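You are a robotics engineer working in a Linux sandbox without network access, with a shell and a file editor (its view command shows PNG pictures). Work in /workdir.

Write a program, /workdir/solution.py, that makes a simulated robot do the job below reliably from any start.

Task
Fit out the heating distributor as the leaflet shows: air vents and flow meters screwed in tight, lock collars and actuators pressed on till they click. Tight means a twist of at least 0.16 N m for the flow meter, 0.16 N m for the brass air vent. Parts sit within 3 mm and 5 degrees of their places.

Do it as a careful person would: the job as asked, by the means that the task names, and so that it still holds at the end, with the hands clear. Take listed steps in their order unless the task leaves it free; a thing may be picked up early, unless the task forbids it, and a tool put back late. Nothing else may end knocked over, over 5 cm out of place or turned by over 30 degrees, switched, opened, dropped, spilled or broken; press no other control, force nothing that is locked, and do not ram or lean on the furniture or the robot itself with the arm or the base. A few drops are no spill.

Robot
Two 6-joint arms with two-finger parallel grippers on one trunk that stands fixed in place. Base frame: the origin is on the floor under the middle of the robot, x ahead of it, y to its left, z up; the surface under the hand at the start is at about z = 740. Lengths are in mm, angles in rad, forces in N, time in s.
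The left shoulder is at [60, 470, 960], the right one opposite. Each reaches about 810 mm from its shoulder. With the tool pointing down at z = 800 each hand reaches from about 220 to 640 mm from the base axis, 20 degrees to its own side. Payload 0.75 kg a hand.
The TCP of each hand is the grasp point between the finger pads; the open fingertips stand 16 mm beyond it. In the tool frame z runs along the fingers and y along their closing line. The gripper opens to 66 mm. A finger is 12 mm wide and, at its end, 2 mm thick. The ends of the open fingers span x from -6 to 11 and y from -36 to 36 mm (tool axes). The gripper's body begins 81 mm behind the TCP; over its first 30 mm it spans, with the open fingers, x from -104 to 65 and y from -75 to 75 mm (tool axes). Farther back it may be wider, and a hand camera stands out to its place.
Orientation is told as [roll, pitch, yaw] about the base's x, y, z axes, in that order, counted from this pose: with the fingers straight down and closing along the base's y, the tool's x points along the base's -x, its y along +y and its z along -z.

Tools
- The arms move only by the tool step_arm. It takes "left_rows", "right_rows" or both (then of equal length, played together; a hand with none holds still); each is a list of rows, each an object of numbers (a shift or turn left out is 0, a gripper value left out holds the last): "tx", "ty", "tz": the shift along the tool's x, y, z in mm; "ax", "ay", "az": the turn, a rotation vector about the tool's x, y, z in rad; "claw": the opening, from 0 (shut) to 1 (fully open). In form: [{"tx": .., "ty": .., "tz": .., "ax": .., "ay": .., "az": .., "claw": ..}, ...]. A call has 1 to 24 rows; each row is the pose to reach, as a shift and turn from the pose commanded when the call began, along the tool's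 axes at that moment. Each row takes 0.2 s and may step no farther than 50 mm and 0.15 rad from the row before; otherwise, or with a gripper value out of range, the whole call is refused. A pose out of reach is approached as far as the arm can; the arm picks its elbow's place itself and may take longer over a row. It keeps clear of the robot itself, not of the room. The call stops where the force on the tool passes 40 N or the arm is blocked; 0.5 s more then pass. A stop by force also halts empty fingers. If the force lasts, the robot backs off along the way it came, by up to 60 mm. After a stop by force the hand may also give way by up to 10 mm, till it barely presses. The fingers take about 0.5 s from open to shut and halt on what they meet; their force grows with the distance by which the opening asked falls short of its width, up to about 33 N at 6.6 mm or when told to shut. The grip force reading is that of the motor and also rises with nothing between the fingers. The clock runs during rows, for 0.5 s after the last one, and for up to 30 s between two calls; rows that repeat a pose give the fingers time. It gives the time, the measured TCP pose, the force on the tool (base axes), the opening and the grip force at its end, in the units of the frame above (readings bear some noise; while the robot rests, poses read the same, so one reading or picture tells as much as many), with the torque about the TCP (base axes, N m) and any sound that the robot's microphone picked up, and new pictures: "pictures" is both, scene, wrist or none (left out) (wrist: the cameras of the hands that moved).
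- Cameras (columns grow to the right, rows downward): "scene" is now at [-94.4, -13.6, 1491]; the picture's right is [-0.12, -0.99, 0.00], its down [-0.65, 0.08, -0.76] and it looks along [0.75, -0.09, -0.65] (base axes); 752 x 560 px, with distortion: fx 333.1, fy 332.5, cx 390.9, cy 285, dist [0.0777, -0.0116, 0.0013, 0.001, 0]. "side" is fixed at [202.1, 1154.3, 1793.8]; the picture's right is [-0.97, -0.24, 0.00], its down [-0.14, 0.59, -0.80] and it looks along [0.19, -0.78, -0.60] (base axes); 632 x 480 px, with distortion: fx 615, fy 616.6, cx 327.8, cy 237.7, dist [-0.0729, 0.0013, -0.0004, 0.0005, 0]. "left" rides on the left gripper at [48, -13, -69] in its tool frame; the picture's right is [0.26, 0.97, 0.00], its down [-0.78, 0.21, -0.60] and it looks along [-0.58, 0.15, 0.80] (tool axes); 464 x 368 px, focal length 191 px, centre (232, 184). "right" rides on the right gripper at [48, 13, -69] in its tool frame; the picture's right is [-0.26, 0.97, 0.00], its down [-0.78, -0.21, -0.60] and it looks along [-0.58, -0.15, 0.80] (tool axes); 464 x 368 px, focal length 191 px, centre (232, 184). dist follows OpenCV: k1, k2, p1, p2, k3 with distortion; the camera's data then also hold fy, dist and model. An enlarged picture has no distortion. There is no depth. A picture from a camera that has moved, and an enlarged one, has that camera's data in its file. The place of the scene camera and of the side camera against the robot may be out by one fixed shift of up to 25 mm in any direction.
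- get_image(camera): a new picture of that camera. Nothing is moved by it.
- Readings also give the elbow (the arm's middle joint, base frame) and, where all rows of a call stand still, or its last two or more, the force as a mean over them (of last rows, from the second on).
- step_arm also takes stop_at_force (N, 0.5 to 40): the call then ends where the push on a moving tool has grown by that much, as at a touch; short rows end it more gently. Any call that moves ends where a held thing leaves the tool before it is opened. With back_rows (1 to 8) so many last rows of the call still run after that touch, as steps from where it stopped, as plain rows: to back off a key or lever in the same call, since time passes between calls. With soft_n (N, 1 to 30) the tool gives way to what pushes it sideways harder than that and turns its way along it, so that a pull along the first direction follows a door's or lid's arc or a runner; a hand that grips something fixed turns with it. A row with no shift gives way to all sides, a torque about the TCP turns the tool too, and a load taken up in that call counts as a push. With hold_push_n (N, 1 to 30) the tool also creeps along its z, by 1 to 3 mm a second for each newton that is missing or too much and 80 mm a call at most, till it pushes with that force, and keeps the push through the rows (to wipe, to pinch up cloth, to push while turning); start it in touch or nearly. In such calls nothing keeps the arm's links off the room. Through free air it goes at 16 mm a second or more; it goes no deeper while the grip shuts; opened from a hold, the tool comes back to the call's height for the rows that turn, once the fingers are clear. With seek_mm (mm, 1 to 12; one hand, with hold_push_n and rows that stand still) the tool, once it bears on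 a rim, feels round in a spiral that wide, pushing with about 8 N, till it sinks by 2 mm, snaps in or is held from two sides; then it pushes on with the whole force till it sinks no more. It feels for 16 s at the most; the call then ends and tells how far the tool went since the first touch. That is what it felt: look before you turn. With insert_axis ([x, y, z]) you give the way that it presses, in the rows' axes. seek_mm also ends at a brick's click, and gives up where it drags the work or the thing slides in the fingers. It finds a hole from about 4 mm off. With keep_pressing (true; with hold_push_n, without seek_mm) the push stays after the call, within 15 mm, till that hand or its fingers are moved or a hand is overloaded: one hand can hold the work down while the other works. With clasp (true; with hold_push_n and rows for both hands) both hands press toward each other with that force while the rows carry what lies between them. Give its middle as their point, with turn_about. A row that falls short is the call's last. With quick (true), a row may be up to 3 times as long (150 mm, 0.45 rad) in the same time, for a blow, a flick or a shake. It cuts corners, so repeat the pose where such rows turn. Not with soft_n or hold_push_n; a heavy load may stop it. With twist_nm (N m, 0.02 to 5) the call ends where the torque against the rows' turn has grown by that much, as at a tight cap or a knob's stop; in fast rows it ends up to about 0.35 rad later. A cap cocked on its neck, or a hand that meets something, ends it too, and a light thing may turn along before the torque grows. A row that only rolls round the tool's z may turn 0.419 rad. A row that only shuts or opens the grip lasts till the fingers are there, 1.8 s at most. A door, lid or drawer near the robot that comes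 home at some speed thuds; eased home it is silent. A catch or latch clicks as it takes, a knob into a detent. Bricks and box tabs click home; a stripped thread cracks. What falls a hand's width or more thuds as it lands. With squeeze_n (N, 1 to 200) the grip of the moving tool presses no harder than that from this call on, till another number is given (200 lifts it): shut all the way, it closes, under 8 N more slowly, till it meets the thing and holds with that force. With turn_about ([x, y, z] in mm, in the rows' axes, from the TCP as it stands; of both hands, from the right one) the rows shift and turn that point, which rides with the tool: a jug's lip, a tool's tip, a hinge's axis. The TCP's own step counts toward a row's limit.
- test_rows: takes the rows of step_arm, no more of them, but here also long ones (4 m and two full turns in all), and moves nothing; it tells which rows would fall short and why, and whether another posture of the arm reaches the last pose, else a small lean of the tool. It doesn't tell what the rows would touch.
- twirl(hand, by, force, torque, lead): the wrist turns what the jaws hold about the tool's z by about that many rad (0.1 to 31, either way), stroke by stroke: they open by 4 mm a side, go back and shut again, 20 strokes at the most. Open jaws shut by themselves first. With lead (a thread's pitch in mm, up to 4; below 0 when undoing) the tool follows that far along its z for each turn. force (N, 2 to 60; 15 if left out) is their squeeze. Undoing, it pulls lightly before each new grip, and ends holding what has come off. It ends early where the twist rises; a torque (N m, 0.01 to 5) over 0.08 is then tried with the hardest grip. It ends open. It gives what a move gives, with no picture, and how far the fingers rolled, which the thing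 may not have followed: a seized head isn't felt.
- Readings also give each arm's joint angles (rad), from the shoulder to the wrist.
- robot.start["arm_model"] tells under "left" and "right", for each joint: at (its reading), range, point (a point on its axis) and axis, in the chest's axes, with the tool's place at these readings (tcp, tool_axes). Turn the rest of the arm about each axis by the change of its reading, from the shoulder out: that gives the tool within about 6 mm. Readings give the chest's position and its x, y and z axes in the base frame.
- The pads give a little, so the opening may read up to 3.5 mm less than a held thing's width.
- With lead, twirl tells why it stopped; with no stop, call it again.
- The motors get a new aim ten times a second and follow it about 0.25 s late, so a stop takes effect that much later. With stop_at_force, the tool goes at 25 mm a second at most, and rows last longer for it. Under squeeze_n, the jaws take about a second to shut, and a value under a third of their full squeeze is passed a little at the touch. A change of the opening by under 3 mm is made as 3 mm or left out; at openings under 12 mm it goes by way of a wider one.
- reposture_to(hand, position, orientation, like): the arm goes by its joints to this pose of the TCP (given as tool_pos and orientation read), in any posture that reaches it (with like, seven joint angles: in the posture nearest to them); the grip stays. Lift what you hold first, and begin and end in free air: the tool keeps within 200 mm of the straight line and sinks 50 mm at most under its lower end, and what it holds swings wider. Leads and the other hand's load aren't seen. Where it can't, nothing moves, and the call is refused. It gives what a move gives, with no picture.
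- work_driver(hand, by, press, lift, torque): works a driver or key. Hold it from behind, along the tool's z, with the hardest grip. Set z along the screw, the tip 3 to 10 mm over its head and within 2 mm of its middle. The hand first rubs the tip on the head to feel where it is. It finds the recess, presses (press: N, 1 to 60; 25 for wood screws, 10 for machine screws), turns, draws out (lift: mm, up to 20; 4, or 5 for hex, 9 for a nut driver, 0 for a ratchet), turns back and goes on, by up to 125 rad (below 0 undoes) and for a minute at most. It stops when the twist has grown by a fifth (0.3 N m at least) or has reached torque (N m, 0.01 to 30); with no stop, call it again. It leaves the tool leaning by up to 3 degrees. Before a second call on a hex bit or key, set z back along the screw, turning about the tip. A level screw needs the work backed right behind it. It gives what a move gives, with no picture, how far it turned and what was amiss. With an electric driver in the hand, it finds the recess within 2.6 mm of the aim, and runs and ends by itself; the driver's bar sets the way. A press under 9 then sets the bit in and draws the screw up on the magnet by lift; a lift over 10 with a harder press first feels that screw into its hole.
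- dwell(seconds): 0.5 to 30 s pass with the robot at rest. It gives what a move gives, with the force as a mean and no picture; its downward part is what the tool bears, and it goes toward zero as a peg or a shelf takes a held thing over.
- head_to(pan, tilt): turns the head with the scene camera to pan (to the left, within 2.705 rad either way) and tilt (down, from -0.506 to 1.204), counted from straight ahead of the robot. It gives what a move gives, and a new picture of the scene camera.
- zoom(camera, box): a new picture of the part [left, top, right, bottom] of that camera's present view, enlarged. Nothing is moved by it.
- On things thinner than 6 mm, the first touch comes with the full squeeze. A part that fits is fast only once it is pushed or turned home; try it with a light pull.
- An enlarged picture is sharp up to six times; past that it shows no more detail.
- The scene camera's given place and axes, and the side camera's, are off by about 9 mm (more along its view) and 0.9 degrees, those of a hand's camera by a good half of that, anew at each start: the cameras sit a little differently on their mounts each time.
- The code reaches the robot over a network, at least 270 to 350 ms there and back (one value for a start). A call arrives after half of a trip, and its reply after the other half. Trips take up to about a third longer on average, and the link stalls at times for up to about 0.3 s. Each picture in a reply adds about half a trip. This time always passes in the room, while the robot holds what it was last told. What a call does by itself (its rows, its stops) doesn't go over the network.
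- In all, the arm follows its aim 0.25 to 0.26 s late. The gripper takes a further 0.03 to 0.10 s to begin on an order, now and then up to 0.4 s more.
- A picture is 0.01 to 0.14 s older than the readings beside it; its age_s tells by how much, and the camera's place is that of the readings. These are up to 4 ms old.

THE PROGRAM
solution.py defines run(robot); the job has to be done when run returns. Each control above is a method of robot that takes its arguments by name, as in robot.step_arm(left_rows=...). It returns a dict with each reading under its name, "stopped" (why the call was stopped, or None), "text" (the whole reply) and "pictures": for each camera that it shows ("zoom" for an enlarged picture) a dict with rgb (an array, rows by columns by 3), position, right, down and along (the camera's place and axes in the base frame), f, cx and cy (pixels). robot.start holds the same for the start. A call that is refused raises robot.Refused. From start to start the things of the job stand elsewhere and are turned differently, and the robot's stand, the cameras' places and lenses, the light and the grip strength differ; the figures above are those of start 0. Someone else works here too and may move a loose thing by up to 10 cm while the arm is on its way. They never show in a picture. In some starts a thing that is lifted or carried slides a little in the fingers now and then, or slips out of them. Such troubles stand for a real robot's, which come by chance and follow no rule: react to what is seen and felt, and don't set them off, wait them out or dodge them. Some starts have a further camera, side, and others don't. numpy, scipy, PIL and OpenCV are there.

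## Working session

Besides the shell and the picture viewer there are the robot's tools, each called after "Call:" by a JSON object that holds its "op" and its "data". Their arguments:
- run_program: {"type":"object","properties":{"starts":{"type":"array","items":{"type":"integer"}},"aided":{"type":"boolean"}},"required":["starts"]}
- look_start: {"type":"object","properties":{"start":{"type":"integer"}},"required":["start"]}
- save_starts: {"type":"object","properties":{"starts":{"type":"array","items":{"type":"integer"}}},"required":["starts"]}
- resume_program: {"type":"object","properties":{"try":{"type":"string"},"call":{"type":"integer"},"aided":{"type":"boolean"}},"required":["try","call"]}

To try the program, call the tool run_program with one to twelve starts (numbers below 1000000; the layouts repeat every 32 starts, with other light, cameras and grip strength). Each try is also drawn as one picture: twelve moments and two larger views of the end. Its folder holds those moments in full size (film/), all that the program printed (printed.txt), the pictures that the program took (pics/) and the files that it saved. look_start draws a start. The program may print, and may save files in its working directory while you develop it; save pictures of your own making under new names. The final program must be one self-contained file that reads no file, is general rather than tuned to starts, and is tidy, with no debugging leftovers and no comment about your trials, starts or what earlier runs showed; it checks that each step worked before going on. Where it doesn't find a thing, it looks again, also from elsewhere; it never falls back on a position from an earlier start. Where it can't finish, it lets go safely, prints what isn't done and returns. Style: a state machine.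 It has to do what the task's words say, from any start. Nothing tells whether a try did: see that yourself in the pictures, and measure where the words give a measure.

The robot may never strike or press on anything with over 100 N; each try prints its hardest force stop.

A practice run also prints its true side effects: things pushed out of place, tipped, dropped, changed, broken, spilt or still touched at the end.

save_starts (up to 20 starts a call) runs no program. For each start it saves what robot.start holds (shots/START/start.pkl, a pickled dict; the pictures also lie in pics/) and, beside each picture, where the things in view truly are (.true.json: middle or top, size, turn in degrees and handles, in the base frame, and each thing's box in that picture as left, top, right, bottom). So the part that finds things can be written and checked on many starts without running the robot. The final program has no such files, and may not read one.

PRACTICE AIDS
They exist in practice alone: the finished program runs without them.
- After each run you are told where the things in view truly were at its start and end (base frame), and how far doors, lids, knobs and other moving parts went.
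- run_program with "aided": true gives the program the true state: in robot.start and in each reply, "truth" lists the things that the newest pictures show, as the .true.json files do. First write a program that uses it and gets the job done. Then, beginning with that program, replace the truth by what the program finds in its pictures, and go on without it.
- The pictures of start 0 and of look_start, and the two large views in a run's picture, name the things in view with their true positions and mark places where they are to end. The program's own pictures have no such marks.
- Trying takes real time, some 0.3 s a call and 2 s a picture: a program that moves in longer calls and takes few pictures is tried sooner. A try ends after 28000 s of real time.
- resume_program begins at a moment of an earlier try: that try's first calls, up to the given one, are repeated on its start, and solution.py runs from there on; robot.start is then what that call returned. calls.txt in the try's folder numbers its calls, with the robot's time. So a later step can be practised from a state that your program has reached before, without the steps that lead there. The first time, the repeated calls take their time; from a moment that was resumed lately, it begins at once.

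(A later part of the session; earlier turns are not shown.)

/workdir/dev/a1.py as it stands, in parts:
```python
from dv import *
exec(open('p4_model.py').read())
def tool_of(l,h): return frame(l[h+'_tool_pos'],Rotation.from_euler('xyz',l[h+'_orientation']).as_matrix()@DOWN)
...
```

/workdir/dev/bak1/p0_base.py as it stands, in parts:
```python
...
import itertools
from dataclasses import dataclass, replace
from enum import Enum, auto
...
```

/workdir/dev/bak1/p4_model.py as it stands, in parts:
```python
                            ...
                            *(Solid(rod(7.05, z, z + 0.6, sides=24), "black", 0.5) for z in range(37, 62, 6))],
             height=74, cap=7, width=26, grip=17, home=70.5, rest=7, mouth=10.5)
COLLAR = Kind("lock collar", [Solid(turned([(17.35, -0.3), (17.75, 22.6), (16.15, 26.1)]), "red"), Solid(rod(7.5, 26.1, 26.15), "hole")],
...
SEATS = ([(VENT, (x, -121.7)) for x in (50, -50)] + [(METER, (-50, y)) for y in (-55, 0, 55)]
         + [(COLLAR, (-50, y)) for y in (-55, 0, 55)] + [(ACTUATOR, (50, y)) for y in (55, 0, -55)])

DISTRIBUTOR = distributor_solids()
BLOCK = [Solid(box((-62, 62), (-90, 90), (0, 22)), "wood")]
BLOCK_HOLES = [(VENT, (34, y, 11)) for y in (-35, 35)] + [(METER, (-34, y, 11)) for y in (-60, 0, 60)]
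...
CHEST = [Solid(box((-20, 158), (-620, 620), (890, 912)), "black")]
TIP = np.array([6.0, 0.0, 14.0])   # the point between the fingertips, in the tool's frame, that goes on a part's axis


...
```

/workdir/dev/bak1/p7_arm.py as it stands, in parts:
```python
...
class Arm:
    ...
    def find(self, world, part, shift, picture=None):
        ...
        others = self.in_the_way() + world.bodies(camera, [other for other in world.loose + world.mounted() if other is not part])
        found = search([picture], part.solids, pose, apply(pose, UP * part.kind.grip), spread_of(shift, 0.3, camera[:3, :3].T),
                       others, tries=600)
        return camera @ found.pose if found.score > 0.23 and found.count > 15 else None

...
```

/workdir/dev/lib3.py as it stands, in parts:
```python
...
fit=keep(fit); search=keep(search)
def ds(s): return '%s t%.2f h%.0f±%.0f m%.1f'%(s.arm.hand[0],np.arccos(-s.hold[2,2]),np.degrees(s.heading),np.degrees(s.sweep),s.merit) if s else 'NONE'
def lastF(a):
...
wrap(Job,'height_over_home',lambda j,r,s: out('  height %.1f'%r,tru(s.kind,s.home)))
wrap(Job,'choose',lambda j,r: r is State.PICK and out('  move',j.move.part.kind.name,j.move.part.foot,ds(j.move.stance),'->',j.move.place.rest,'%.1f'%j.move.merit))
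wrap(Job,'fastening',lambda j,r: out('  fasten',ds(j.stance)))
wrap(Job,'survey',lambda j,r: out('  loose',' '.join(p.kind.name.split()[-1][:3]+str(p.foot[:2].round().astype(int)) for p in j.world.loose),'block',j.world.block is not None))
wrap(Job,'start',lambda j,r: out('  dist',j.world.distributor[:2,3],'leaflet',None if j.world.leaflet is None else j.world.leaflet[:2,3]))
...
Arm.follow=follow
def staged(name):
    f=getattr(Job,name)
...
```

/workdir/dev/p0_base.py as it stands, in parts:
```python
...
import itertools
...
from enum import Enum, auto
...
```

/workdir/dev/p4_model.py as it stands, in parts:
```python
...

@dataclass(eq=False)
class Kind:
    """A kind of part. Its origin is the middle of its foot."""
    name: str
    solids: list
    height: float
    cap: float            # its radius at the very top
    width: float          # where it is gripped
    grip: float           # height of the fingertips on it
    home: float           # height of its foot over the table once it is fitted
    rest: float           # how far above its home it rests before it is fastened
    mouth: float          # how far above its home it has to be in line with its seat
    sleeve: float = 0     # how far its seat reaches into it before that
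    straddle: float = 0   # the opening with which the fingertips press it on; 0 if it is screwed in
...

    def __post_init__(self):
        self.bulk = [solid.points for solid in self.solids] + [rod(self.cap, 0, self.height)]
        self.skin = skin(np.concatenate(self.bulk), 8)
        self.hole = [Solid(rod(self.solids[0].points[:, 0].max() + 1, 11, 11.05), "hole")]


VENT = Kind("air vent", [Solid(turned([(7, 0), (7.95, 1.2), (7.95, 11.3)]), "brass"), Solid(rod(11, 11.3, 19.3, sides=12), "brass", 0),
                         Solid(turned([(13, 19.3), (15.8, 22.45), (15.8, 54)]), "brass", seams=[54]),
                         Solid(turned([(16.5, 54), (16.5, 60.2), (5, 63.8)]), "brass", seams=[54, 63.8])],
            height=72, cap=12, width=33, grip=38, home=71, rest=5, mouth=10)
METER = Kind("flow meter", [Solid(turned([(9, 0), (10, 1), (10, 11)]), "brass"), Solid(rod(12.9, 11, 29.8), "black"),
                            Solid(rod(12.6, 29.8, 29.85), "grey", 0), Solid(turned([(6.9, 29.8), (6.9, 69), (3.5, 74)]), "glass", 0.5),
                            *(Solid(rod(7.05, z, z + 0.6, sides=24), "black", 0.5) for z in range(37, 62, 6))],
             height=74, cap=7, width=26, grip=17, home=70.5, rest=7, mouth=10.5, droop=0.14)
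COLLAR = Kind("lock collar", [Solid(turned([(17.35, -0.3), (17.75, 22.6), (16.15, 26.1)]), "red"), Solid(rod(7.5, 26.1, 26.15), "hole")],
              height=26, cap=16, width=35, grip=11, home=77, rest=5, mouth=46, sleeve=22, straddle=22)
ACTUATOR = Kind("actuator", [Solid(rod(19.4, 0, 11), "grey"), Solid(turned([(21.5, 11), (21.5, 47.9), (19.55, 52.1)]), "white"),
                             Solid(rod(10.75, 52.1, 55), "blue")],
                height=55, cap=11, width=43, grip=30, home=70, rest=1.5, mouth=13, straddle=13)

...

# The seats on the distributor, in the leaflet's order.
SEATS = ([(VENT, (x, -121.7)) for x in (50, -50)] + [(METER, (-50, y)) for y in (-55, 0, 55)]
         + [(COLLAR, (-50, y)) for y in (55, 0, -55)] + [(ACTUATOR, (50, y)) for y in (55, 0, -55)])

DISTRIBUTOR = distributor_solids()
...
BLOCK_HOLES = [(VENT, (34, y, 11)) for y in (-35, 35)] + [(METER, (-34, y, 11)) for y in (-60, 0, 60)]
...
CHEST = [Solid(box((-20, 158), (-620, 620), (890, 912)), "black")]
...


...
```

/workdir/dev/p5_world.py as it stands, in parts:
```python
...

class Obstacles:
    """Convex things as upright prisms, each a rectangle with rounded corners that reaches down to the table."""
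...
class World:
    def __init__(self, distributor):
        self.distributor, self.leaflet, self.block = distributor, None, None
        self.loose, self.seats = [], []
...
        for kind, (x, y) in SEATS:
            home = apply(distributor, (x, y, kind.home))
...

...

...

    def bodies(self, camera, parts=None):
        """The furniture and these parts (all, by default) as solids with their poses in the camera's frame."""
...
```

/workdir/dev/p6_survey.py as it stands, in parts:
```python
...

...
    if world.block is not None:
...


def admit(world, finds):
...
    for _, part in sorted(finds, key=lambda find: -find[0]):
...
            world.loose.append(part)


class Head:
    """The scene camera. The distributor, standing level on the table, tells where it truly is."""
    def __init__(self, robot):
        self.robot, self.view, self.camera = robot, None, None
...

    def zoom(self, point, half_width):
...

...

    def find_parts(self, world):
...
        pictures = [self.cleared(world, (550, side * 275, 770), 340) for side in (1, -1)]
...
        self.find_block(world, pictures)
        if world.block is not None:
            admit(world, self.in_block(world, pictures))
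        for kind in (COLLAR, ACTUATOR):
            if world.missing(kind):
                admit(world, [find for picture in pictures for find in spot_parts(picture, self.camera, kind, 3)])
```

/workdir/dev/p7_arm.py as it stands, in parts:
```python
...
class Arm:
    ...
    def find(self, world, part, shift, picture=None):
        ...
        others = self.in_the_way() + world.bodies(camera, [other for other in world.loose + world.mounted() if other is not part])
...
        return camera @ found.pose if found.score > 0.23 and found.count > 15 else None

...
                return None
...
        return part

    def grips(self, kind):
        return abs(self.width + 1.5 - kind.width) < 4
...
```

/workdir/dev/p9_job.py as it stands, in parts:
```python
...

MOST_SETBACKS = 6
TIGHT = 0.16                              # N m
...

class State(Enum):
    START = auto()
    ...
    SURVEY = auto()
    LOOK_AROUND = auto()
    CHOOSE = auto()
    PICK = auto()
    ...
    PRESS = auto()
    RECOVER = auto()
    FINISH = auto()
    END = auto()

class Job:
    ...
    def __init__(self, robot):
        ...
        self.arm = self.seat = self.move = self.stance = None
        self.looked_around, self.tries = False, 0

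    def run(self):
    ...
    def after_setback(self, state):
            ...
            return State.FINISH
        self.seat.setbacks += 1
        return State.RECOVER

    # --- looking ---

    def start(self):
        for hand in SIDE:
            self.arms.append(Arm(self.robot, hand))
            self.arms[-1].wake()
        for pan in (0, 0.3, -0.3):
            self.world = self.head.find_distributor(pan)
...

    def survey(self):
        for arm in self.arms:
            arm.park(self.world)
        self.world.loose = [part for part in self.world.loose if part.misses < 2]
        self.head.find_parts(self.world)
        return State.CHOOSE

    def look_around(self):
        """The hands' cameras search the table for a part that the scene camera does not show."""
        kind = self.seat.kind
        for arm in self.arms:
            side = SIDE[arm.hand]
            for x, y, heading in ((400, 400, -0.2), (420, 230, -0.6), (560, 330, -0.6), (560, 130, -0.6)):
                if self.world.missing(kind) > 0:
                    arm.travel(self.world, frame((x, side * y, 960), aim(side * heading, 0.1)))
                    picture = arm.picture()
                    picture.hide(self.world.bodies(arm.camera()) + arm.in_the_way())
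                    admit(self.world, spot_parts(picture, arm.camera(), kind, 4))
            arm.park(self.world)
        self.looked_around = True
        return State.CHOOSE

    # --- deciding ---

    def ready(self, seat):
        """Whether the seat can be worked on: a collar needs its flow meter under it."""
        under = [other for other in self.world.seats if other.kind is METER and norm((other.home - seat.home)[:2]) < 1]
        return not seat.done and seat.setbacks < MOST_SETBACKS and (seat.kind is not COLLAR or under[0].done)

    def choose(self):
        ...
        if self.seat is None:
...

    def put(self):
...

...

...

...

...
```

```bash
cd /workdir/dev && mkdir -p bak1 && cp p[0-9]_*.py lib3.py bak1/ && python3 - <<'E'
def sub(f,*pairs):
    s=open(f).read()
    for a,b in pairs:
        assert s.count(a)==1,(f,a,s.count(a))
        s=s.replace(a,b)
    open(f,'w').write(s)
def between(f,a,b,new):
    s=open(f).read(); i=s.index(a); j=s.index(b,i) if b else len(s)
    open(f,'w').write(s[:i]+new+s[j:])

sub('p4_model.py',
('''    straddle: float = 0   # the opening with which the fingertips press it on; 0 if it is screwed in
''','''    straddle: float = 0   # the opening with which the fingertips press it on; 0 if it is screwed in
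    droop: float = 0      # by how much its top points down when it lies
'''),
('''home=70.5, rest=7, mouth=10.5)''','''home=70.5, rest=7, mouth=10.5, droop=0.14)'''),
('''# The seats on the distributor, in''','''KINDS = VENT, METER, COLLAR, ACTUATOR

# The seats on the distributor, in'''),
('''(COLLAR, (-50, y)) for y in (-55, 0, 55)]''','''(COLLAR, (-50, y)) for y in (55, 0, -55)]'''),
('''BLOCK = [Solid(box((-62, 62), (-90, 90), (0, 22)), "wood")]''','''BLOCK_CORNER = np.array([62, 90, 22])
BLOCK = [Solid(box((-1, 1), (-1, 1), (0, 1)) * BLOCK_CORNER, "wood")]'''),
('''TIP = np.array([6.0, 0.0, 14.0])   # the point between the fingertips, in the tool's frame, that goes on a part's axis
''','''# The points between the fingertips, in the tool's frame, that go on the axis of a standing and of a fallen part.
TIP, PAD = np.array([6.0, 0.0, 14.0]), np.array([3.0, 0.0, 9.0])
'''))
sub('p0_base.py',('from dataclasses import dataclass, replace','from dataclasses import dataclass, field, replace'))

between('p5_world.py','@dataclass(eq=False)\nclass Part','class Obstacles','''@dataclass(eq=False)
class Part:
    kind: Kind
    pose: np.ndarray
    sunk: bool = False   # its threaded stub is out of sight in a hole
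    sure: bool = False   # a hand has seen it from close by, or has set it there

    @property
    def solids(self):
        return self.kind.solids[self.sunk:]

    @property
    def foot(self):
        return self.pose[:3, 3]

    @property
    def middle(self):
        return apply(self.pose, UP * self.kind.height / 2)

    @property
    def upright(self):
        return self.pose[2, 2] > 0.95


@dataclass(eq=False)
class Place:
    """A seat on the distributor, or a place where a part only waits."""
    kind: Kind
    rest: np.ndarray           # where the part's foot comes to rest
    mouth: float               # how far above that it may first meet something
    home: np.ndarray = None    # on a seat: where its foot is once it is fastened
    axes: np.ndarray = field(default_factory=lambda: np.eye(3))
    part: Part = None
    done: bool = False
    put_off: bool = False
    setbacks: int = 0

    @property
    def sleeve(self):
        return 0 if self.home is None else self.kind.sleeve

    def site(self, height=0.0):
        return frame(self.rest + UP * height, self.axes)

    def filled(self):
        """A part as it rests here."""
        return Part(self.kind, self.site(), sunk=bool(self.axes[2, 2] > 0.95 and not self.kind.straddle), sure=True)


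def lying_axes(kind, count):
    """So many directions in which a part's axis can lie."""
    return about(UP, np.arange(count) * 2 * np.pi / count) @ about(SIDEWAYS, kind.droop)[:, 0]


def resting(kind, axis, spots, eye):
    """The poses of a part that rests on each of the spots with its axis this way, and the same side to an eye."""
    along = np.broadcast_to(axis, spots.shape)
    across = unit(np.cross(along, spots - eye))
    axes = np.stack([np.cross(across, along), across, along], -1)
    depth = min((solid.points @ axes[0, 2]).min() for solid in kind.solids)
    return frame(spots - kind.height / 2 * along * (1, 1, 0) - UP * depth, axes)


''')
sub('p5_world.py',
('''        self.loose, self.seats = [], []
''','''        self.loose, self.seats = [], []
        self.doubted = []   # spots at which a hand did not find what the scene camera showed
'''),
('''    def bodies(self, camera''','''    def is_open(self, seat):
        """Whether a seat is there to take a part: a collar needs its flow meter under it."""
        under = [other for other in self.seats if other.kind is METER and norm((other.home - seat.home)[:2]) < 1]
        return seat.kind is not COLLAR or under[0].done

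    def sockets(self, kind):
        """The free seats and holes that take a part of this kind. A vent also goes where a flow meter does."""
        seats = [seat for seat in self.seats if not seat.part and self.is_open(seat)]
        places = [seat for seat in seats if seat.kind is kind]
        places += [Place(kind, seat.home + UP * 0.5, 10) for seat in seats if kind is VENT and seat.kind is METER]
        if self.block is not None:
            places += [Place(kind, apply(self.block, foot), 11) for owner, foot in BLOCK_HOLES if kind in (owner, VENT)]
        points = np.concatenate([apply(part.pose, part.kind.skin) for part in self.loose] + [np.zeros((1, 3))])
        return [place for place in places if norm((points - place.rest)[:, :2]).min() > kind.width / 2 + 2]

    def bodies(self, camera'''))

between('p6_survey.py','def admit','class Head','''def spot_anyhow(picture, camera, world, kind, centre, radius):
    """The part of a kind, standing or fallen, that a picture bears out best within a radius of a spot, and how well."""
    step = max(2, radius / 20)
    spots = grid(*(centre[:2, None] + (-radius, radius)), step).reshape(-1, 3)
    if world.block is not None:
        spots[(abs(apply(inv(world.block), spots)) < BLOCK_CORNER).all(1), 2] += BLOCK_CORNER[2]
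    spots = spots[(norm((spots - centre)[:, :2]) < radius) & picture.shows(picture.project(apply(inv(camera), spots + UP * kind.width / 2)))]
    blur = max(2.0, 0.6 * step * picture.focal[0] / norm(centre - camera[:3, 3]))
    guesses = [place.filled() for place in world.sockets(kind) if norm((place.rest - centre)[:2]) < radius]
    if len(spots):
        axes = np.r_[lying_axes(kind, 24), [UP, -UP] if kind.straddle else [UP]]
        poses = np.array([resting(kind, axis, spots, camera[:3, 3]) for axis in axes])
        scores = np.array([scan(picture, kind.solids, inv(camera) @ some, blur) for some in poses])
        for _ in range(16):
            axis, spot = np.unravel_index(scores.argmax(), scores.shape)
            scores[np.ix_(axes @ axes[axis] > 0.8, norm(spots - spots[spot]) < 15)] = 0
            guesses.append(Part(kind, poses[axis, spot], sure=True))
    finds = [(0.0, None)]
    for part in guesses:
        prior = spread_of((4, 4, 1.5), 0.3 if part.upright else (4, 4, 8), camera[:3, :3].T)
        found = fit([picture], part.solids, inv(camera) @ part.pose, apply(inv(camera), part.middle), prior, world.bodies(camera), 3 * blur)
        pose = camera @ found.pose
        if found.count > 40:
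            finds.append((found.score, replace(part, pose=frame(pose[:3, 3]) if part.upright else pose)))
    return max(finds, key=lambda find: find[0])


def admit(world, finds):
    """Adds the scene camera's likeliest finds to the loose parts, as far as parts are missing."""
    for _, part in sorted(finds, key=lambda find: -find[0]):
        if (world.missing(part.kind) > 0 and all(norm((part.middle - other.middle)[:2]) > 22 for other in world.loose)
                and all(norm((part.foot - spot)[:2]) > 8 for spot in world.doubted)):
            world.loose.append(part)


''')
sub('p6_survey.py',
('''        self.robot, self.view, self.camera = robot, None, None
''','''        self.robot, self.view, self.camera = robot, None, None
        self.pictures, self.changes = [], []   # of the last survey, and the spots where they differ from those before
'''))
between('p6_survey.py','    def find_parts','','''    def changed_spots(self, picture, before):
        changed = (norm(cv2.blur(picture.rgb - before.rgb, (7, 7))) > 18) & (picture.hidden == 0)
        _, _, stats, centres = cv2.connectedComponentsWithStats(changed.astype(np.uint8))
        rays = picture.rays(centres[1:][stats[1:, cv2.CC_STAT_AREA] > 120]) @ self.camera[:3, :3].T
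        return list(self.camera[:3, 3] + rays * (TABLE + 15 - self.camera[2, 3]) / rays[:, 2:])

    def find_parts(self, world):
        """Finds the standing parts anew. One that a hand is sure of, or that is out of sight, is taken to be where it was."""
        pictures = [self.cleared(world, (550, side * 275, 770), 340) for side in (1, -1)]
        self.changes = [spot for pair in zip(pictures, self.pictures) for spot in self.changed_spots(*pair)]
        self.pictures = pictures
        world.loose = [part for part in world.loose if part.sure or not any(
            picture.shows(picture.project(apply(inv(self.camera), part.middle))) for picture in pictures)]
        self.find_block(world, pictures)
        if world.block is not None:
            admit(world, self.in_block(world, pictures))
        for kind in (COLLAR, ACTUATOR):
            if world.missing(kind):
                admit(world, [find for picture in pictures for find in spot_parts(picture, self.camera, kind, 3)])
''') if False else None
s=open('p6_survey.py').read(); i=s.index('    def find_parts')
open('p6_survey.py','w').write(s[:i]+'''    def changed_spots(self, picture, before):
        changed = (norm(cv2.blur(picture.rgb - before.rgb, (7, 7))) > 18) & (picture.hidden == 0)
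        _, _, stats, centres = cv2.connectedComponentsWithStats(changed.astype(np.uint8))
        rays = picture.rays(centres[1:][stats[1:, cv2.CC_STAT_AREA] > 120]) @ self.camera[:3, :3].T
        return list(self.camera[:3, 3] + rays * (TABLE + 15 - self.camera[2, 3]) / rays[:, 2:])

    def find_parts(self, world):
        """Finds the standing parts anew. One that a hand is sure of, or that is out of sight, is taken to be where it was."""
        pictures = [self.cleared(world, (550, side * 275, 770), 340) for side in (1, -1)]
        self.changes = [spot for pair in zip(pictures, self.pictures) for spot in self.changed_spots(*pair)]
        self.pictures = pictures
        world.loose = [part for part in world.loose if part.sure or not any(
            picture.shows(picture.project(apply(inv(self.camera), part.middle))) for picture in pictures)]
        self.find_block(world, pictures)
        if world.block is not None:
            admit(world, self.in_block(world, pictures))
        for kind in (COLLAR, ACTUATOR):
            if world.missing(kind):
                admit(world, [find for picture in pictures for find in spot_parts(picture, self.camera, kind, 3)])
''')

sub('p7_arm.py',
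('''        found = search([picture], part.solids, pose, apply(pose, UP * part.kind.grip), spread_of(shift, 0.3, camera[:3, :3].T),
                       others, tries=600)
''','''        prior = spread_of(shift, 0.3 if part.upright else 3, camera[:3, :3].T)
        found = search([picture], part.solids, pose, apply(pose, UP * part.kind.grip), prior, others, tries=600)
'''),
('''    def grips(self, kind):''','''    def find_anyhow(self, world, kind, spot):
        """A part that is not accounted for near a spot, standing or fallen: a wide look, then a close one at the best find."""
        for radius, least in ((90, 0.2), (16, 0.3)):
            picture, camera = self.close_up(spot, radius + 50), self.camera()
            picture.hide(self.in_the_way() + [body for body in world.bodies(camera) if body[0] is not BLOCK and spot[2] < TABLE + 70])
            score, part = spot_anyhow(picture, camera, world, kind, spot, radius)
            if score < least:
                return None
            spot = part.middle
        return part

    def grips(self, kind):'''))
E
cat > p8_plan.py <<'E'

# ---------------------------------------------------------------------------
# Planning: which arm, with its fingers leaning how far, and from which side
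# ---------------------------------------------------------------------------

TILTS = np.arange(0.2, 1.25, 0.1)       # of the fingers against the axis of a standing part
ANY_TILTS = np.arange(-2.7, 2.75, 0.15)   # and of a fallen one
HEADINGS = np.radians(np.arange(-180, 180, 5))
LEAST_ROOM, AMPLE_ROOM = 1.0, 9.0
POOR, GOOD = 1.5, 6.0                   # merits: not to be tried; not to be bettered by a handover
PICK_SPARE, REGRIP_SPARE = 20.0, 12.0   # how much wider than the part the fingers open
SLIDE = 26.0                            # how far a collar may slide down its glass by itself
HOVER = 20.0


@dataclass
class Stance:
    """How a hand stands to a part."""
    arm: Arm
    hold: np.ndarray   # the tool's pose in the part's frame
    heading: float     # the turn of that frame about the part's axis
    sweep: float       # how far the hand can turn about the axis either way
    opening: float
    merit: float

    def tool(self, site, turn=0.0):
        return site @ frame(axes=about(UP, self.heading + turn)) @ self.hold


@dataclass
class Move:
    part: Part
    stance: Stance   # at the pick
    place: Place
    merit: float


def holds_at(height, tilts=TILTS, point=TIP):
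    """Tool poses, one for each tilt, with a point of the tool on a part's axis."""
    return frame(UP * height, aim(0, tilts)) @ frame(-point)


def ease(joints):
    """From 0 down: how far the arm keeps from being stretched, from a straight wrist and from its limits."""
    _, _, elbow, roll, wrist, twist = np.moveaxis(joints, -1, 0)
    possible = (elbow > 0.23) & (wrist > 0.25) & (wrist < 2.0) & (abs(roll) < 2.0) & (abs(twist) < 2.4)
    return np.where(possible, 20 * np.minimum(elbow - 0.5, 0) + 6 * np.minimum(wrist - 0.5, 0) - 0.3 * abs(twist), -np.inf)


def stances(arm, obstacles, site, holds, rise, opening, sweeping=False):
    """For each hold, the best stance to a part at a site, with the fingers closing level and room to rise so far."""
    poses = site @ frame(axes=about(UP, HEADINGS)) @ holds[:, None]
    joints = arm.joints_for(poses)
    merit = np.minimum(ease(joints), ease(arm.joints_for(raised(poses, rise))))
    merit[abs(poses[..., 2, 1]) > 0.1] = -np.inf
    possible = np.isfinite(merit)
    if possible.any():
        room = obstacles.clearance(*arm.balls(joints[possible], opening), AMPLE_ROOM)
        merit[possible] += np.where(room > LEAST_ROOM, room, -np.inf)
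    merit -= 2 * abs(np.arccos(np.clip(-poses[..., 2, 2], -1, 1)) - 0.5) + 5 * abs(poses[..., 2, 1])
    spans = (2, 3, 4, 5, 7, 10) if sweeping else (0,)
    merit = np.stack([minimum_filter1d(merit, 2 * span + 1, axis=1, mode="wrap") + (2 * np.log2(span / 10) if span else 0)
                      for span in spans], 1)
    best = [np.unravel_index(table.argmax(), table.shape) for table in merit]
    return [Stance(arm, hold, HEADINGS[heading], np.radians(5 * spans[span]), opening, table.max())
            for hold, table, (span, heading) in zip(holds, merit, best)]


def best_of(options):
    best = max(options, key=lambda option: option.merit, default=None)
    return best if best and np.isfinite(best.merit) else None


def pick_stances(world, arm, part, holds, without=()):
    site, spare = (part.foot, PICK_SPARE) if part.upright else (None, REGRIP_SPARE)
    return stances(arm, world.obstacles(site, [part, *without]), part.pose, holds, 25, part.kind.width + spare)


def put_stances(world, arm, place, holds, final=False, without=()):
    """At its final place, a threaded part also needs room for a first stroke."""
    kind, lift = place.kind, SLIDE if place.sleeve else 0
    return stances(arm, world.obstacles(place.rest, without), place.site(lift), holds, place.mouth + place.sleeve + 8 - lift,
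                   kind.width + REGRIP_SPARE, sweeping=final and not kind.straddle)


def fastening_stance(world, arms, seat):
    kind, obstacles = seat.kind, world.obstacles(seat.home)
    if kind.straddle:
        task = frame(seat.home), holds_at(kind.height + 2.7), 15, kind.straddle
    else:
        task = frame(seat.home), holds_at(kind.grip + 1.5), 15, kind.width + REGRIP_SPARE, True
    return best_of(stance for arm in arms for stance in stances(arm, obstacles, *task))


def viewing_stance(world, arms, spot):
    """From where a hand's camera looks at a spot as steeply as it can."""
    obstacles, holds = world.obstacles(), holds_at(0, TILTS[:6], UP * 150)
    return best_of(replace(stance, merit=stance.merit - 5 * tilt) for arm in arms
                   for tilt, stance in zip(TILTS, stances(arm, obstacles, frame(spot), holds, 0, OPEN)) if stance.merit > 5)


def free_spots(world, bands):
    """In each of some bands across the table, the spot with the most room around it."""
    obstacles, chosen = world.obstacles(), []
    for band in bands:
        spots = grid((300, 551), band, 25).reshape(-1, 3)
        low, high = (obstacles.clearance(spots[:, None] + UP * height, np.zeros(1), height) for height in (50, 110))
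        order = np.argsort(0.02 * norm(spots - (400, np.mean(band), TABLE)) - high)
        chosen += list(spots[order][low[order] > 49][:1])
    return chosen


def waiting_places(world, kind):
    """Where a part can wait upright: in a hole, on a seat or, if it has a flat foot, on the table."""
    spots = free_spots(world, ((-425, -200), (-125, -49), (-25, 26), (50, 126), (225, 450))) if kind.straddle else []
    return world.sockets(kind) + [Place(kind, spot, 8) for spot in spots]


def lying_places(world, kind):
    spots = np.array(free_spots(world, ((-425, -200), (225, 450)))).reshape(-1, 1, 3)
    poses = [resting(kind, axis, spot, spot + UP)[0] for spot in spots for axis in lying_axes(kind, 8)]
    return [Place(kind, pose[:3, 3], 8, axes=pose[:3, :3]) for pose in poses]


def jointly(first, second):
    """The merit of two steps, which is mostly that of the worse one."""
    return 0.85 * min(first, second) + 0.15 * max(first, second)


def best_move(world, arms, parts, holds, goals, stops, final=False):
    """The move that brings one of the parts to a goal or, where no one grip does well, to a stop for another grip."""
    gone = parts if len(parts) == 1 else []

    def picks_of(parts):
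        return {(arm, part): pick_stances(world, arm, part, holds, gone) for arm in arms for part in parts}

    def puts_at(places, final=False):
        return {(arm, place): put_stances(world, arm, place, holds, final, gone) for arm in arms for place in places}

    def best_pair(picks, puts):
        return best_of(Move(part, pick, place, jointly(pick.merit, put.merit)) for arm, part in picks for other, place in puts
                       if other is arm for pick, put in zip(picks[arm, part], puts[arm, place]))

    picks, puts = picks_of(parts), puts_at(goals, final)
    options = [best_pair(picks, puts)]
    if not (options[0] and options[0].merit > GOOD):
        for place in stops:
            onward = best_pair(picks_of([place.filled()]), puts)
            first = onward and best_pair(picks, puts_at([place]))
            options.append(first and replace(first, merit=jointly(first.merit, onward.merit) - 2))
    return best_of(option for option in options if option and option.merit > POOR)


def next_move(world, arms, seat):
    """The next move toward filling a seat: first a part that waits on the distributor, last one that has fallen over."""
    kind = seat.kind
    parts = [part for part in world.loose if part.kind is kind]
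    standing = [part for part in parts if part.upright]
    standing = [part for part in standing if part.foot[2] > TABLE + 50] or standing
    places = [place for place in waiting_places(world, kind) if place is not seat]
    move = standing and best_move(world, arms, standing, holds_at(kind.grip), [seat], places, final=True)
    for part in parts:
        if not move and not part.upright:
            move = best_move(world, arms, [part], holds_at(kind.grip + 3, ANY_TILTS, PAD), places, lying_places(world, kind))
    return move or None
E
sed -i 's/^TILTS = np.arange(0.2, 1.25, 0.1)       #/TILTS = np.arange(0.2, 1.25, 0.1)         #/; s/^POOR, GOOD = 1.5, 6.0                   #/POOR, GOOD = 1.5, 6.0                     #/; s/^PICK_SPARE, REGRIP_SPARE = 20.0, 12.0   #/PICK_SPARE, REGRIP_SPARE = 20.0, 12.0     #/; s/^SLIDE = 26.0                            #/SLIDE = 26.0                              #/' p8_plan.py
sed -i 's/m.stance.hold\[None\]))/m.stance.hold[None],m.place is seat))/; s/m.part.pose=frame(m.place.rest)/m.part.pose=m.place.site()/; s/m.part.pose=frame(seat.home); break/m.part.pose=frame(seat.home); seat.done=True; break/' t1.py
export OMP_NUM_THREADS=1 OPENBLAS_NUM_THREADS=1; (python3 t1.py 3 > /tmp/a.txt 2>&1 &); python3 t1.py 2 11; cat /tmp/a.txt
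```

```text
start 2
  air v [ 502. -232.] r t1.0 h-45±0 m7.3 -> [600.  65.] r t1.0 h35±0 m7.2 | [600.  65.] l t0.5 h-35±0 m8.9 -> [500. 132.] l t0.5 h-40±50 m8.6 | F l t0.5 h-40±50 m8.6 5s
  air v [ 493. -302.] r t1.0 h-70±0 m7.3 -> [600.  65.] r t1.0 h35±0 m7.2 | [600.  65.] l t0.5 h-35±0 m8.9 -> [600. 132.] l t0.5 h-30±35 m7.7 | F l t0.5 h-30±50 m7.7 4s
  flow  NO MOVE 3s
  flow  [ 573. -217.] r t0.8 h-20±0 m6.9 -> [600.  10.] r t0.8 h40±20 m5.3 | F r t0.8 h40±20 m5.4 3s
  flow  [ 565. -276.] r t0.7 h-15±0 m7.6 -> [600. -45.] r t0.7 h40±35 m6.9 | F r t0.7 h40±35 m6.9 1s
  lock  [723. 195.] l t0.7 h-25±0 m8.6 -> [600.  10.] l t0.7 h-40±0 m8.6 | [600.  10.] r t1.0 h75±0 m7.6 -> [600. -45.] r t1.0 h85±0 m7.5 | F r t0.6 h40±0 m8.8 3s
  lock  [646. 374.] l t0.7 h25±0 m8.1 -> [600.  10.] l t0.7 h-40±0 m8.6 | F l t0.7 h-40±0 m8.6 1s
  lock  [577. 321.] l t0.6 h-55±0 m8.3 -> [600.  65.] l t0.6 h-20±0 m8.7 | F l t0.5 h-30±0 m8.9 1s
  actua [549. 255.] l t0.5 h-55±0 m8.7 -> [500. -45.] l t0.5 h-50±0 m8.9 | F r t0.5 h45±0 m9.0 2s
  actua [477. 314.] l t0.5 h-65±0 m8.5 -> [500.  10.] l t0.5 h-45±0 m9.0 | F l t0.5 h-45±0 m9.0 2s
  actua [558. 164.] l t1.2 h-85±0 m2.6 -> [500.  65.] l t1.2 h-80±0 m2.8 | F l t0.5 h-45±0 m9.0 2s
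start 11
  air v [ 525. -221.] r t0.8 h-25±0 m7.8 -> [600.  10.] r t0.8 h40±0 m8.4 | [600.  10.] l t0.7 h-40±0 m8.6 -> [500. 132.] l t0.7 h20±35 m6.9 | F l t0.5 h-40±50 m8.6 5s
  air v [ 531. -291.] r t0.8 h-35±0 m7.8 -> [600.  10.] r t0.8 h40±0 m8.4 | [600.  10.] l t0.7 h-40±0 m8.6 -> [600. 132.] l t0.7 h-65±25 m6.1 | F l t0.5 h-30±50 m7.7 4s
  flow  NO MOVE 3s
  flow  [ 600. -310.] r t0.9 h105±0 m6.1 -> [600.  10.] r t0.9 h50±20 m4.2 | F l t0.7 h-40±20 m5.3 3s
  flow  [ 591. -191.] r t0.7 h-5±0 m7.7 -> [600. -45.] r t0.7 h40±25 m6.3 | F r t0.7 h40±25 m6.3 2s
  lock  [726. 388.] l t0.7 h15±0 m8.3 -> [600.  10.] l t0.7 h-40±0 m8.6 | [600.  10.] r t1.0 h75±0 m7.6 -> [600. -45.] r t1.0 h85±0 m7.5 | F r t0.6 h40±0 m8.8 17s
  lock  [693. 252.] l t0.7 h5±0 m8.3 -> [600.  10.] l t0.7 h-40±0 m8.6 | F l t0.7 h-40±0 m8.6 1s
  lock  [678. 325.] l t0.6 h-35±0 m8.5 -> [600.  65.] l t0.6 h-20±0 m8.7 | F l t0.5 h-30±0 m8.9 1s
  actua [552. 255.] l t0.5 h-55±0 m8.7 -> [500. -45.] l t0.5 h-50±0 m8.9 | F r t0.5 h45±0 m9.0 3s
  actua [406. 214.] l t0.5 h-80±0 m8.5 -> [500.  10.] l t0.5 h-45±0 m9.0 | F l t0.5 h-45±0 m9.0 2s
  actua [452. 330.] l t0.5 h25±0 m8.5 -> [500.  65.] l t0.5 h-75±0 m8.7 | F l t0.5 h-45±0 m9.0 2s
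start 3
  air v [449. 240.] l t0.5 h10±0 m8.5 -> [500.  45.] l t0.5 h-45±0 m9.0 | [500.  45.] r t0.6 h50±0 m8.8 -> [ 600. -132.] r t0.6 h30±50 m8.4 | F r t0.6 h30±50 m8.4 6s
  air v [486. 299.] l t0.5 h15±0 m8.6 -> [500. -10.] l t0.5 h-45±0 m9.0 | [500. -10.] r t0.5 h45±0 m9.0 -> [ 500. -132.] r t0.5 h40±50 m8.6 | F r t0.5 h40±50 m8.6 5s
  flow  [443. 356.] l t0.7 h-80±0 m7.4 -> [500. -65.] l t0.7 h-50±25 m6.4 | F l t0.8 h-55±35 m6.5 1s
  flow  [410. 306.] l t0.5 h-75±0 m8.4 -> [500. -10.] l t0.5 h-45±35 m7.7 | F l t0.7 h-50±50 m7.9 1s
  flow  [378. 255.] l t0.5 h15±0 m8.4 -> [500.  45.] l t0.5 h-60±50 m8.6 | F l t0.6 h-55±50 m8.4 1s
  lock  [ 509. -366.] r t0.6 h55±0 m8.2 -> [500.  45.] r t0.6 h65±0 m8.7 | F l t0.5 h-45±0 m9.0 2s
  lock  [ 463. -283.] r t0.5 h-20±0 m8.5 -> [500. -10.] r t0.5 h55±0 m8.9 | F r t0.5 h25±0 m8.8 2s
  lock  [ 409. -261.] r t0.5 h80±0 m8.4 -> [500. -65.] r t0.5 h45±0 m9.0 | F r t0.5 h30±0 m8.9 2s
  actua [ 668. -337.] r t0.5 h10±0 m9.0 -> [ 375. -100.] r t0.5 h10±0 m8.6 | [ 375. -100.] l t0.6 h-50±0 m8.7 -> [600.  45.] l t0.6 h-40±0 m8.8 | F l t0.6 h-40±0 m8.8 22s
  actua [ 589. -198.] r t0.7 h60±0 m8.2 -> [600. -10.] r t0.7 h50±0 m8.5 | F r t0.7 h40±0 m8.6 2s
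  actua [ 580. -308.] r t0.7 h-20±0 m8.1 -> [600. -65.] r t0.7 h80±0 m6.0 | F r t0.6 h35±0 m8.8 1s
```

```bash
cd /workdir/dev && cat > ed.py <<'E'
def sub(f,*pairs):
    s=open(f).read()
    for a,b in pairs:
        assert s.count(a)==1,(f,a,s.count(a))
        s=s.replace(a,b)
    open(f,'w').write(s)
def between(f,a,b,new):
    s=open(f).read(); i=s.index(a); j=s.index(b,i) if b else len(s)
    open(f,'w').write(s[:i]+new+s[j:])
E
python3 - <<'E'
from ed import *
sub('p8_plan.py',
('(2 * np.log2(span / 10) if span else 0)','(1.3 * np.log2(span / 10) if span else 0)'),
('''            options.append(first and replace(first, merit=jointly(first.merit, onward.merit) - 2))
    return best_of(option for option in options if option and option.merit > POOR)
''','''            options.append(first and replace(first, merit=jointly(first.merit, onward.merit)))
    return max((move for move in options if move and move.merit > POOR), default=None,
               key=lambda move: move.merit - 2 * (move.place in stops))
'''),
('''    site, spare = (part.foot, PICK_SPARE) if part.upright else (None, REGRIP_SPARE)
    return stances(arm, world.obstacles(site, [part, *without]), part.pose, holds, 25, part.kind.width + spare)
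''','''    """The fingers open less wide where that gives them more room."""
    obstacles = world.obstacles(part.foot if part.upright else None, [part, *without])
    wide, narrow = (stances(arm, obstacles, part.pose, holds, 25, part.kind.width + spare) for spare in PICK_SPARES)
    return [max(first, replace(second, merit=second.merit - 1), key=lambda stance: stance.merit) for first, second in zip(wide, narrow)]
'''),
('PICK_SPARE, REGRIP_SPARE = 20.0, 12.0     #','PICK_SPARES, REGRIP_SPARE = (20, 10), 12  #'))

between('p9_job.py','MOST_SETBACKS = 6','class State','''MOST_SETBACKS = 8
TIGHT = 0.16                              # N m
PRESS_FORCES = (12, 19, 25, 30, 34, 38)   # N


''')
sub('p9_job.py',
('''    LOOK_AROUND = auto()
''','''    EXAMINE = auto()
    LOOK_AROUND = auto()
'''),
('''    RECOVER = auto()
''','''    RECOVER = auto()
    LAY_DOWN = auto()
'''),
('''        self.looked_around, self.tries = False, 0
''','''        self.tries = 0                              # with the part that is in the fingers
        self.mishap = np.array([550.0, 0, TABLE])   # where a step last went wrong
        self.sought = dict.fromkeys(KINDS, 0)       # how many parts have been looked for everywhere in vain
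'''),
('''        self.seat.setbacks += 1
        return State.RECOVER
''','''        self.seat.setbacks += 1
        return State.RECOVER

    def use(self, arm):
        """Makes this the working arm; the other one keeps out of its way."""
        self.arm = arm
        for other in self.arms:
            if other is not arm:
                other.park(self.world)
'''))
between('p9_job.py','    def survey(self)','    def put(self)','''    def survey(self):
        self.use(None)
        self.head.find_parts(self.world)
        return State.LOOK_AROUND if self.unsought() else State.CHOOSE

    def unsought(self):
        return [kind for kind in KINDS if self.world.missing(kind) > self.sought[kind]]

    def look_at(self, spot, kinds):
        """A hand's camera looks for missing parts around a spot."""
        stance = viewing_stance(self.world, self.arms, spot)
        if stance:
            self.use(stance.arm)
            self.arm.travel(self.world, stance.tool(frame(spot)), OPEN)
            for kind in kinds:
                part = self.arm.find_anyhow(self.world, kind, spot)
                self.world.loose += [part] if part else []

    def examine(self):
        """A part that is lost is first looked for where that happened."""
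        self.look_at(self.mishap, self.unsought())
        return State.SURVEY

    def look_around(self):
        """Missing parts are looked for where the scene has changed, and then all over the table."""
        def by_distance(spots):
            return sorted(spots, key=lambda spot: norm(spot - self.mishap))

        for spot in by_distance(self.head.changes)[:5] + by_distance(grid((300, 800), (-480, 481), 120).reshape(-1, 3)):
            if self.unsought():
                self.look_at(spot, self.unsought())
        self.sought = {kind: self.world.missing(kind) for kind in KINDS}
        return State.CHOOSE

    # --- deciding ---

    def choose(self):
        """Takes the seats in the leaflet's order; one for which no part can be got at is put off till the next is done."""
        world = self.world
        seats = [seat for seat in world.seats if not seat.done and world.is_open(seat) and seat.setbacks < MOST_SETBACKS]
        self.seat = seat = min(seats, key=lambda seat: seat.put_off, default=None)
        if seat is None:
            return State.FINISH
        if seat.part:
            return self.fastening()
        self.move = next_move(world, self.arms, seat)
        if self.move:
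            self.use(self.move.stance.arm)
            return State.PICK
        if seat.put_off:
            self.sought[seat.kind] = 0
        seat.setbacks += 3 if seat.put_off else 0
        seat.put_off = True
        return State.SURVEY

    def fastening(self):
        self.stance = fastening_stance(self.world, self.arms, self.seat)
        if self.stance is None:
            raise Setback(f"no hand can get at the {self.seat.kind.name}")
        self.use(self.stance.arm)
        return State.PRESS if self.seat.kind.straddle else State.SCREW

    # --- fetching ---

    def pick(self):
        arm, world, part, stance = self.arm, self.world, self.move.part, self.move.stance
        kind, self.mishap = part.kind, part.middle
        above = (apply(part.pose, kind.skin) - apply(part.pose, UP * kind.grip))[:, 2].max() + 12
        views = raised(stance.tool(part.pose), np.arange(above + 10, above + 130, 15)[:, None]) @ frame((0, 0, -25))
        room = world.obstacles().clearance(*arm.balls(arm.joints_for(views), stance.opening), 18)
        arm.travel(world, views[room.argmax()], stance.opening)
        for doubt, heights in ((7, (above, 20)), (2, (6, 0))):
            seen = arm.find(world, part, (doubt, doubt, 1.5))
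            if seen is None or norm((seen[:3, 3] - part.foot)[:2]) > 3 * doubt:
                world.loose.remove(part)
                world.doubted.append(part.foot)
                raise Setback(f"the {kind.name} is not where it was seen")
            part.pose = seen
            for height in heights:
                arm.slide(raised(stance.tool(part.pose), height))
        arm.claw(0)
        world.loose.remove(part)
        arm.held, arm.hold, self.tries = replace(part, sunk=False), stance.hold, 0
        arm.rise(20, stride=7)
        arm.rise(45)
        arm.check_hold(world)
        return State.PUT

''')
sub('p9_job.py',
('put_stances(world, arm, place, arm.hold[None]))\n        if stance is None','put_stances(world, arm, place, arm.hold[None], final))\n        if stance is None'),
('tool(frame(place.rest + UP * height), turn)','tool(place.site(height), turn)'),
('clear = place.mouth + kind.sleeve * final','clear = place.mouth + place.sleeve'),
('''        part = replace(arm.held, pose=frame(place.rest), sunk=place.mouth > 0 and not kind.straddle)
''',''),
('''            world.loose.append(part)
            return State.SURVEY
        place.part = part
''','''            world.loose.append(place.filled())
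            return State.SURVEY
        place.part = place.filled()
'''),
('(place.mouth + 4 if clear > place.mouth else','(place.mouth + 4 if place.sleeve else'),
('''        if place.kind is not COLLAR or place.home is None:
''','''        if not place.sleeve:
'''),
('''        self.seat.done, self.seat.part.pose = True, frame(self.seat.home)
''','''        self.seat.done, self.seat.part.pose = True, frame(self.seat.home)
        for seat in self.world.seats:
            seat.put_off = False
'''))
between('p9_job.py','    def recover(self)','def run(robot)','''    def recover(self):
        """Backs off. A part still in the fingers is tried again, and then set down where it can be gripped anew."""
        arm, world = self.arm, self.world
        if arm is None:
            return State.SURVEY
        self.mishap = arm.tool()[:3, 3] * (1, 1, 0) + UP * TABLE
        if not (arm.held and arm.grips(arm.held.kind)):
            self.let_go(max(arm.width, self.seat.kind.width + REGRIP_SPARE), 60)
            return State.EXAMINE if self.unsought() else State.SURVEY
        arm.relax()
        arm.rise(40, stride=12)
        self.tries += 1
        if self.tries > 1:
            places = [place for place in waiting_places(world, arm.held.kind) if norm(place.rest - self.move.place.rest) > 1]
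            self.move = best_of(Move(arm.held, stance, place, stance.merit) for place in places if place is not self.seat
                                for stance in put_stances(world, arm, place, arm.hold[None]))
        return State.PUT if self.move and self.tries < 4 else State.LAY_DOWN

    def lay_down(self):
        """The last resort: lowers the part onto a free spot of the table, however it sits in the fingers."""
        arm = self.arm
        spot = min(free_spots(self.world, SIDE_BANDS), key=lambda spot: norm(spot - SHOULDER[arm.hand]))
        tool = frame(spot, aim(bearing(spot - SHOULDER[arm.hand]), 0.4))
        lowest = min(apply(tool @ inv(arm.hold), arm.held.kind.skin)[:, 2].min(), TABLE - 18)
        goal = raised(tool, TABLE - lowest)
        arm.travel(self.world, raised(goal, 30))
        arm.bear(arm.line(arm.tool(), goal, 4), 2)
        self.let_go(OPEN, 90)
        self.mishap = spot
        return State.EXAMINE

    def finish(self):
        seats = self.world.seats if self.world else []
        left = [seat.kind.name for seat in seats if not seat.done] if seats else ["all of it"]
        print("Not done: " + ", ".join(left) if left else "All parts are fitted.")
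        if self.arm and self.arm.held:
            self.lay_down()
        if self.world:
            self.use(None)
        return State.END


''')
sub('p8_plan.py',
('free_spots(world, ((-425, -200), (-125, -49), (-25, 26), (50, 126), (225, 450)))','free_spots(world, SIDE_BANDS + MIDDLE_BANDS)'),
('free_spots(world, ((-425, -200), (225, 450)))','free_spots(world, SIDE_BANDS)'),
('HOVER = 20.0\n','HOVER = 20.0\nSIDE_BANDS, MIDDLE_BANDS = ((-475, -199), (200, 476)), ((-125, -49), (-25, 26), (50, 126))\n'))
E
export OMP_NUM_THREADS=1 OPENBLAS_NUM_THREADS=1; (python3 t1.py 11 > /tmp/a.txt 2>&1 &); python3 t1.py 2; sleep 15; cat /tmp/a.txt
```

```text
start 2
  air v [ 502. -232.] r t0.8 h-30±0 m7.8 -> [600.  10.] r t0.8 h40±0 m8.4 | [600.  10.] l t0.7 h-40±0 m8.6 -> [500. 132.] l t0.7 h20±35 m7.2 | F l t0.5 h-40±50 m8.6 5s
  air v [ 493. -302.] r t1.0 h-70±0 m7.3 -> [600.  65.] r t1.0 h35±0 m7.2 | [600.  65.] l t0.5 h-35±0 m8.9 -> [600. 132.] l t0.5 h-30±35 m8.1 | F l t0.5 h-30±35 m8.1 4s
  flow  [ 573. -217.] r t0.7 h-10±0 m7.6 -> [600.  10.] r t0.7 h40±0 m7.2 | [600.  10.] l t0.7 h-40±0 m8.6 -> [600.  65.] l t0.7 h-5±10 m3.1 | F l t0.7 h-5±10 m0.5 5s
  flow  [ 565. -276.] r t0.8 h-35±0 m6.8 -> [600.  10.] r t0.8 h40±20 m6.3 | F r t0.8 h40±20 m6.3 2s
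  flow  [ 557. -336.] r t0.7 h-20±0 m7.6 -> [600. -45.] r t0.7 h40±35 m7.2 | F r t0.7 h40±35 m7.3 1s
  lock  [723. 195.] l t0.9 h-50±0 m7.8 -> [600.  10.] l t0.9 h-10±0 m7.9 | [600.  10.] r t1.0 h75±0 m7.6 -> [600. -45.] r t1.0 h85±0 m7.5 | F r t0.6 h40±0 m8.8 4s
  lock  [646. 374.] l t0.9 h-85±0 m7.6 -> [600.  10.] l t0.9 h-10±0 m7.9 | F l t0.7 h-25±0 m8.5 2s
  lock  [577. 321.] l t0.6 h-55±0 m8.3 -> [600.  65.] l t0.6 h-20±0 m8.7 | F l t0.5 h-30±0 m8.9 2s
  actua [549. 255.] l t0.5 h-55±0 m8.7 -> [500. -45.] l t0.5 h-50±0 m8.9 | F r t0.5 h45±0 m9.0 4s
  actua [477. 314.] l t0.5 h-65±0 m8.5 -> [500.  10.] l t0.5 h-45±0 m9.0 | F l t0.5 h-45±0 m9.0 3s
  actua [558. 164.] l t1.2 h-85±0 m2.6 -> [500.  65.] l t1.2 h-80±0 m2.8 | F l t0.5 h-45±0 m9.0 4s
```

```bash
cd /workdir/dev && cat /tmp/a.txt | cut -c1-200 | sed -n 2,6p; python3 - <<'E'
from ed import *
between('p8_plan.py','def fastening_stance','def viewing_stance','''def fastening_stance(world, arms, seat):
    """The fingertips stand on the top of a pressed-on part. A screwed one is gripped higher up where that gives more room."""
    kind, obstacles = seat.kind, world.obstacles(seat.home)
    if kind.straddle:
        tasks = [(kind.height + 2.7, kind.straddle, 0)]
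    else:
        tasks = [(kind.grip + 1.5, kind.width + REGRIP_SPARE, 0), (kind.grip + 6, kind.width + REGRIP_SPARE - 2, 1)]
    return best_of(replace(stance, merit=stance.merit - cost) for arm in arms for height, opening, cost in tasks
                   for stance in stances(arm, obstacles, frame(seat.home), holds_at(height), 15, opening, not kind.straddle))


''')
sub('p9_job.py',('opening, first = kind.width + REGRIP_SPARE, stance.tool(site, stance.sweep)','opening, first = stance.opening, stance.tool(site, stance.sweep)'),
('arm.travel(self.world, raised(touch, above), kind.straddle)','arm.travel(self.world, raised(touch, above), stance.opening)'))
sub('lib3.py',
("def staged(name):","""_spot=spot_anyhow
def spot_anyhow(pic,cam,w,kind,c,rad):
    s,p=_spot(pic,cam,w,kind,c,rad); LOG[-1]['anyhow']=(kind.name,c,rad,cam,snapshot(JOB[0]),pic.hidden.copy())
    out('  anyhow',kind.name,c[:2].round(),rad,'%.2f'%s,*(('at',p.middle.round(),'tilt %.0f'%np.degrees(np.arccos(min(1,p.pose[2,2]))),'az %.0f'%np.degrees(bearing(p.pose[:3,2])),tru2(p)) if p else ()))
    return s,p
def tru2(p):
    key=p.kind.name.split()[-1]; T=toworld()
    c=[(apply(T,t['centre'])-p.middle,t['tilt']) for t in LOG[-1].get('truth') or [] if key in t['name']]
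    return 'TRUE d%s tilt %s'%min(c,key=lambda x:norm(x[0])) if c else ''
def staged(name):"""),
("return '%s t%.2f h%.0f±%.0f m%.1f'%(s.arm.hand[0],np.arccos(-s.hold[2,2]),","return '%s t%.2f h%.0f±%.0f m%.1f'%(s.arm.hand[0],np.arctan2(s.hold[0,2],-s.hold[2,2]),"),
("'->',j.move.place.rest,","'->',j.move.place.rest,'' if j.move.place.axes[2,2]>.9 else 'LYING',"),
("p.kind.name.split()[-1][:3]+str(","p.kind.name.split()[-1][:3]+'*'*(not p.upright)+str("))
E
./dev.sh; python3 -c "import ast;ast.parse(open('/workdir/solution.py').read())"; python3 -m pyflakes ../solution.py 2>&1 | head
```

```text
  air v [ 525. -221.] r t0.8 h-25±0 m7.8 -> [600.  10.] r t0.8 h40±0 m8.4 | [600.  10.] l t0.7 h-40±0 m8.6 -> [500. 132.] l t0.7 h20±35 m7.2 | F l t0.5 h-40±50 m8.6 8s
  air v [ 531. -291.] r t0.8 h-35±0 m7.8 -> [600.  10.] r t0.8 h40±0 m8.4 | [600.  10.] l t0.7 h-40±0 m8.6 -> [600. 132.] l t0.7 h-65±25 m6.8 | F l t0.5 h-30±35 m8.1 7s
  flow  [ 600. -310.] r t0.8 h65±0 m6.9 -> [600.  10.] r t0.8 h45±0 m8.2 | [600.  10.] l t0.7 h-40±0 m8.6 -> [600.  65.] l t0.7 h-5±10 m3.4 | F l t0.7 h0±10 m3.1 8s
  flow  [ 595. -251.] r t0.9 h105±0 m6.2 -> [600.  10.] r t0.9 h50±20 m5.1 | F r t0.9 h50±15 m4.6 5s
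  flow  [ 591. -191.] r t0.7 h60±0 m7.7 -> [600. -45.] r t0.7 h40±25 m7.0 | F r t0.7 h40±25 m7.0 2s
python3.13: No module named pyflakes
```

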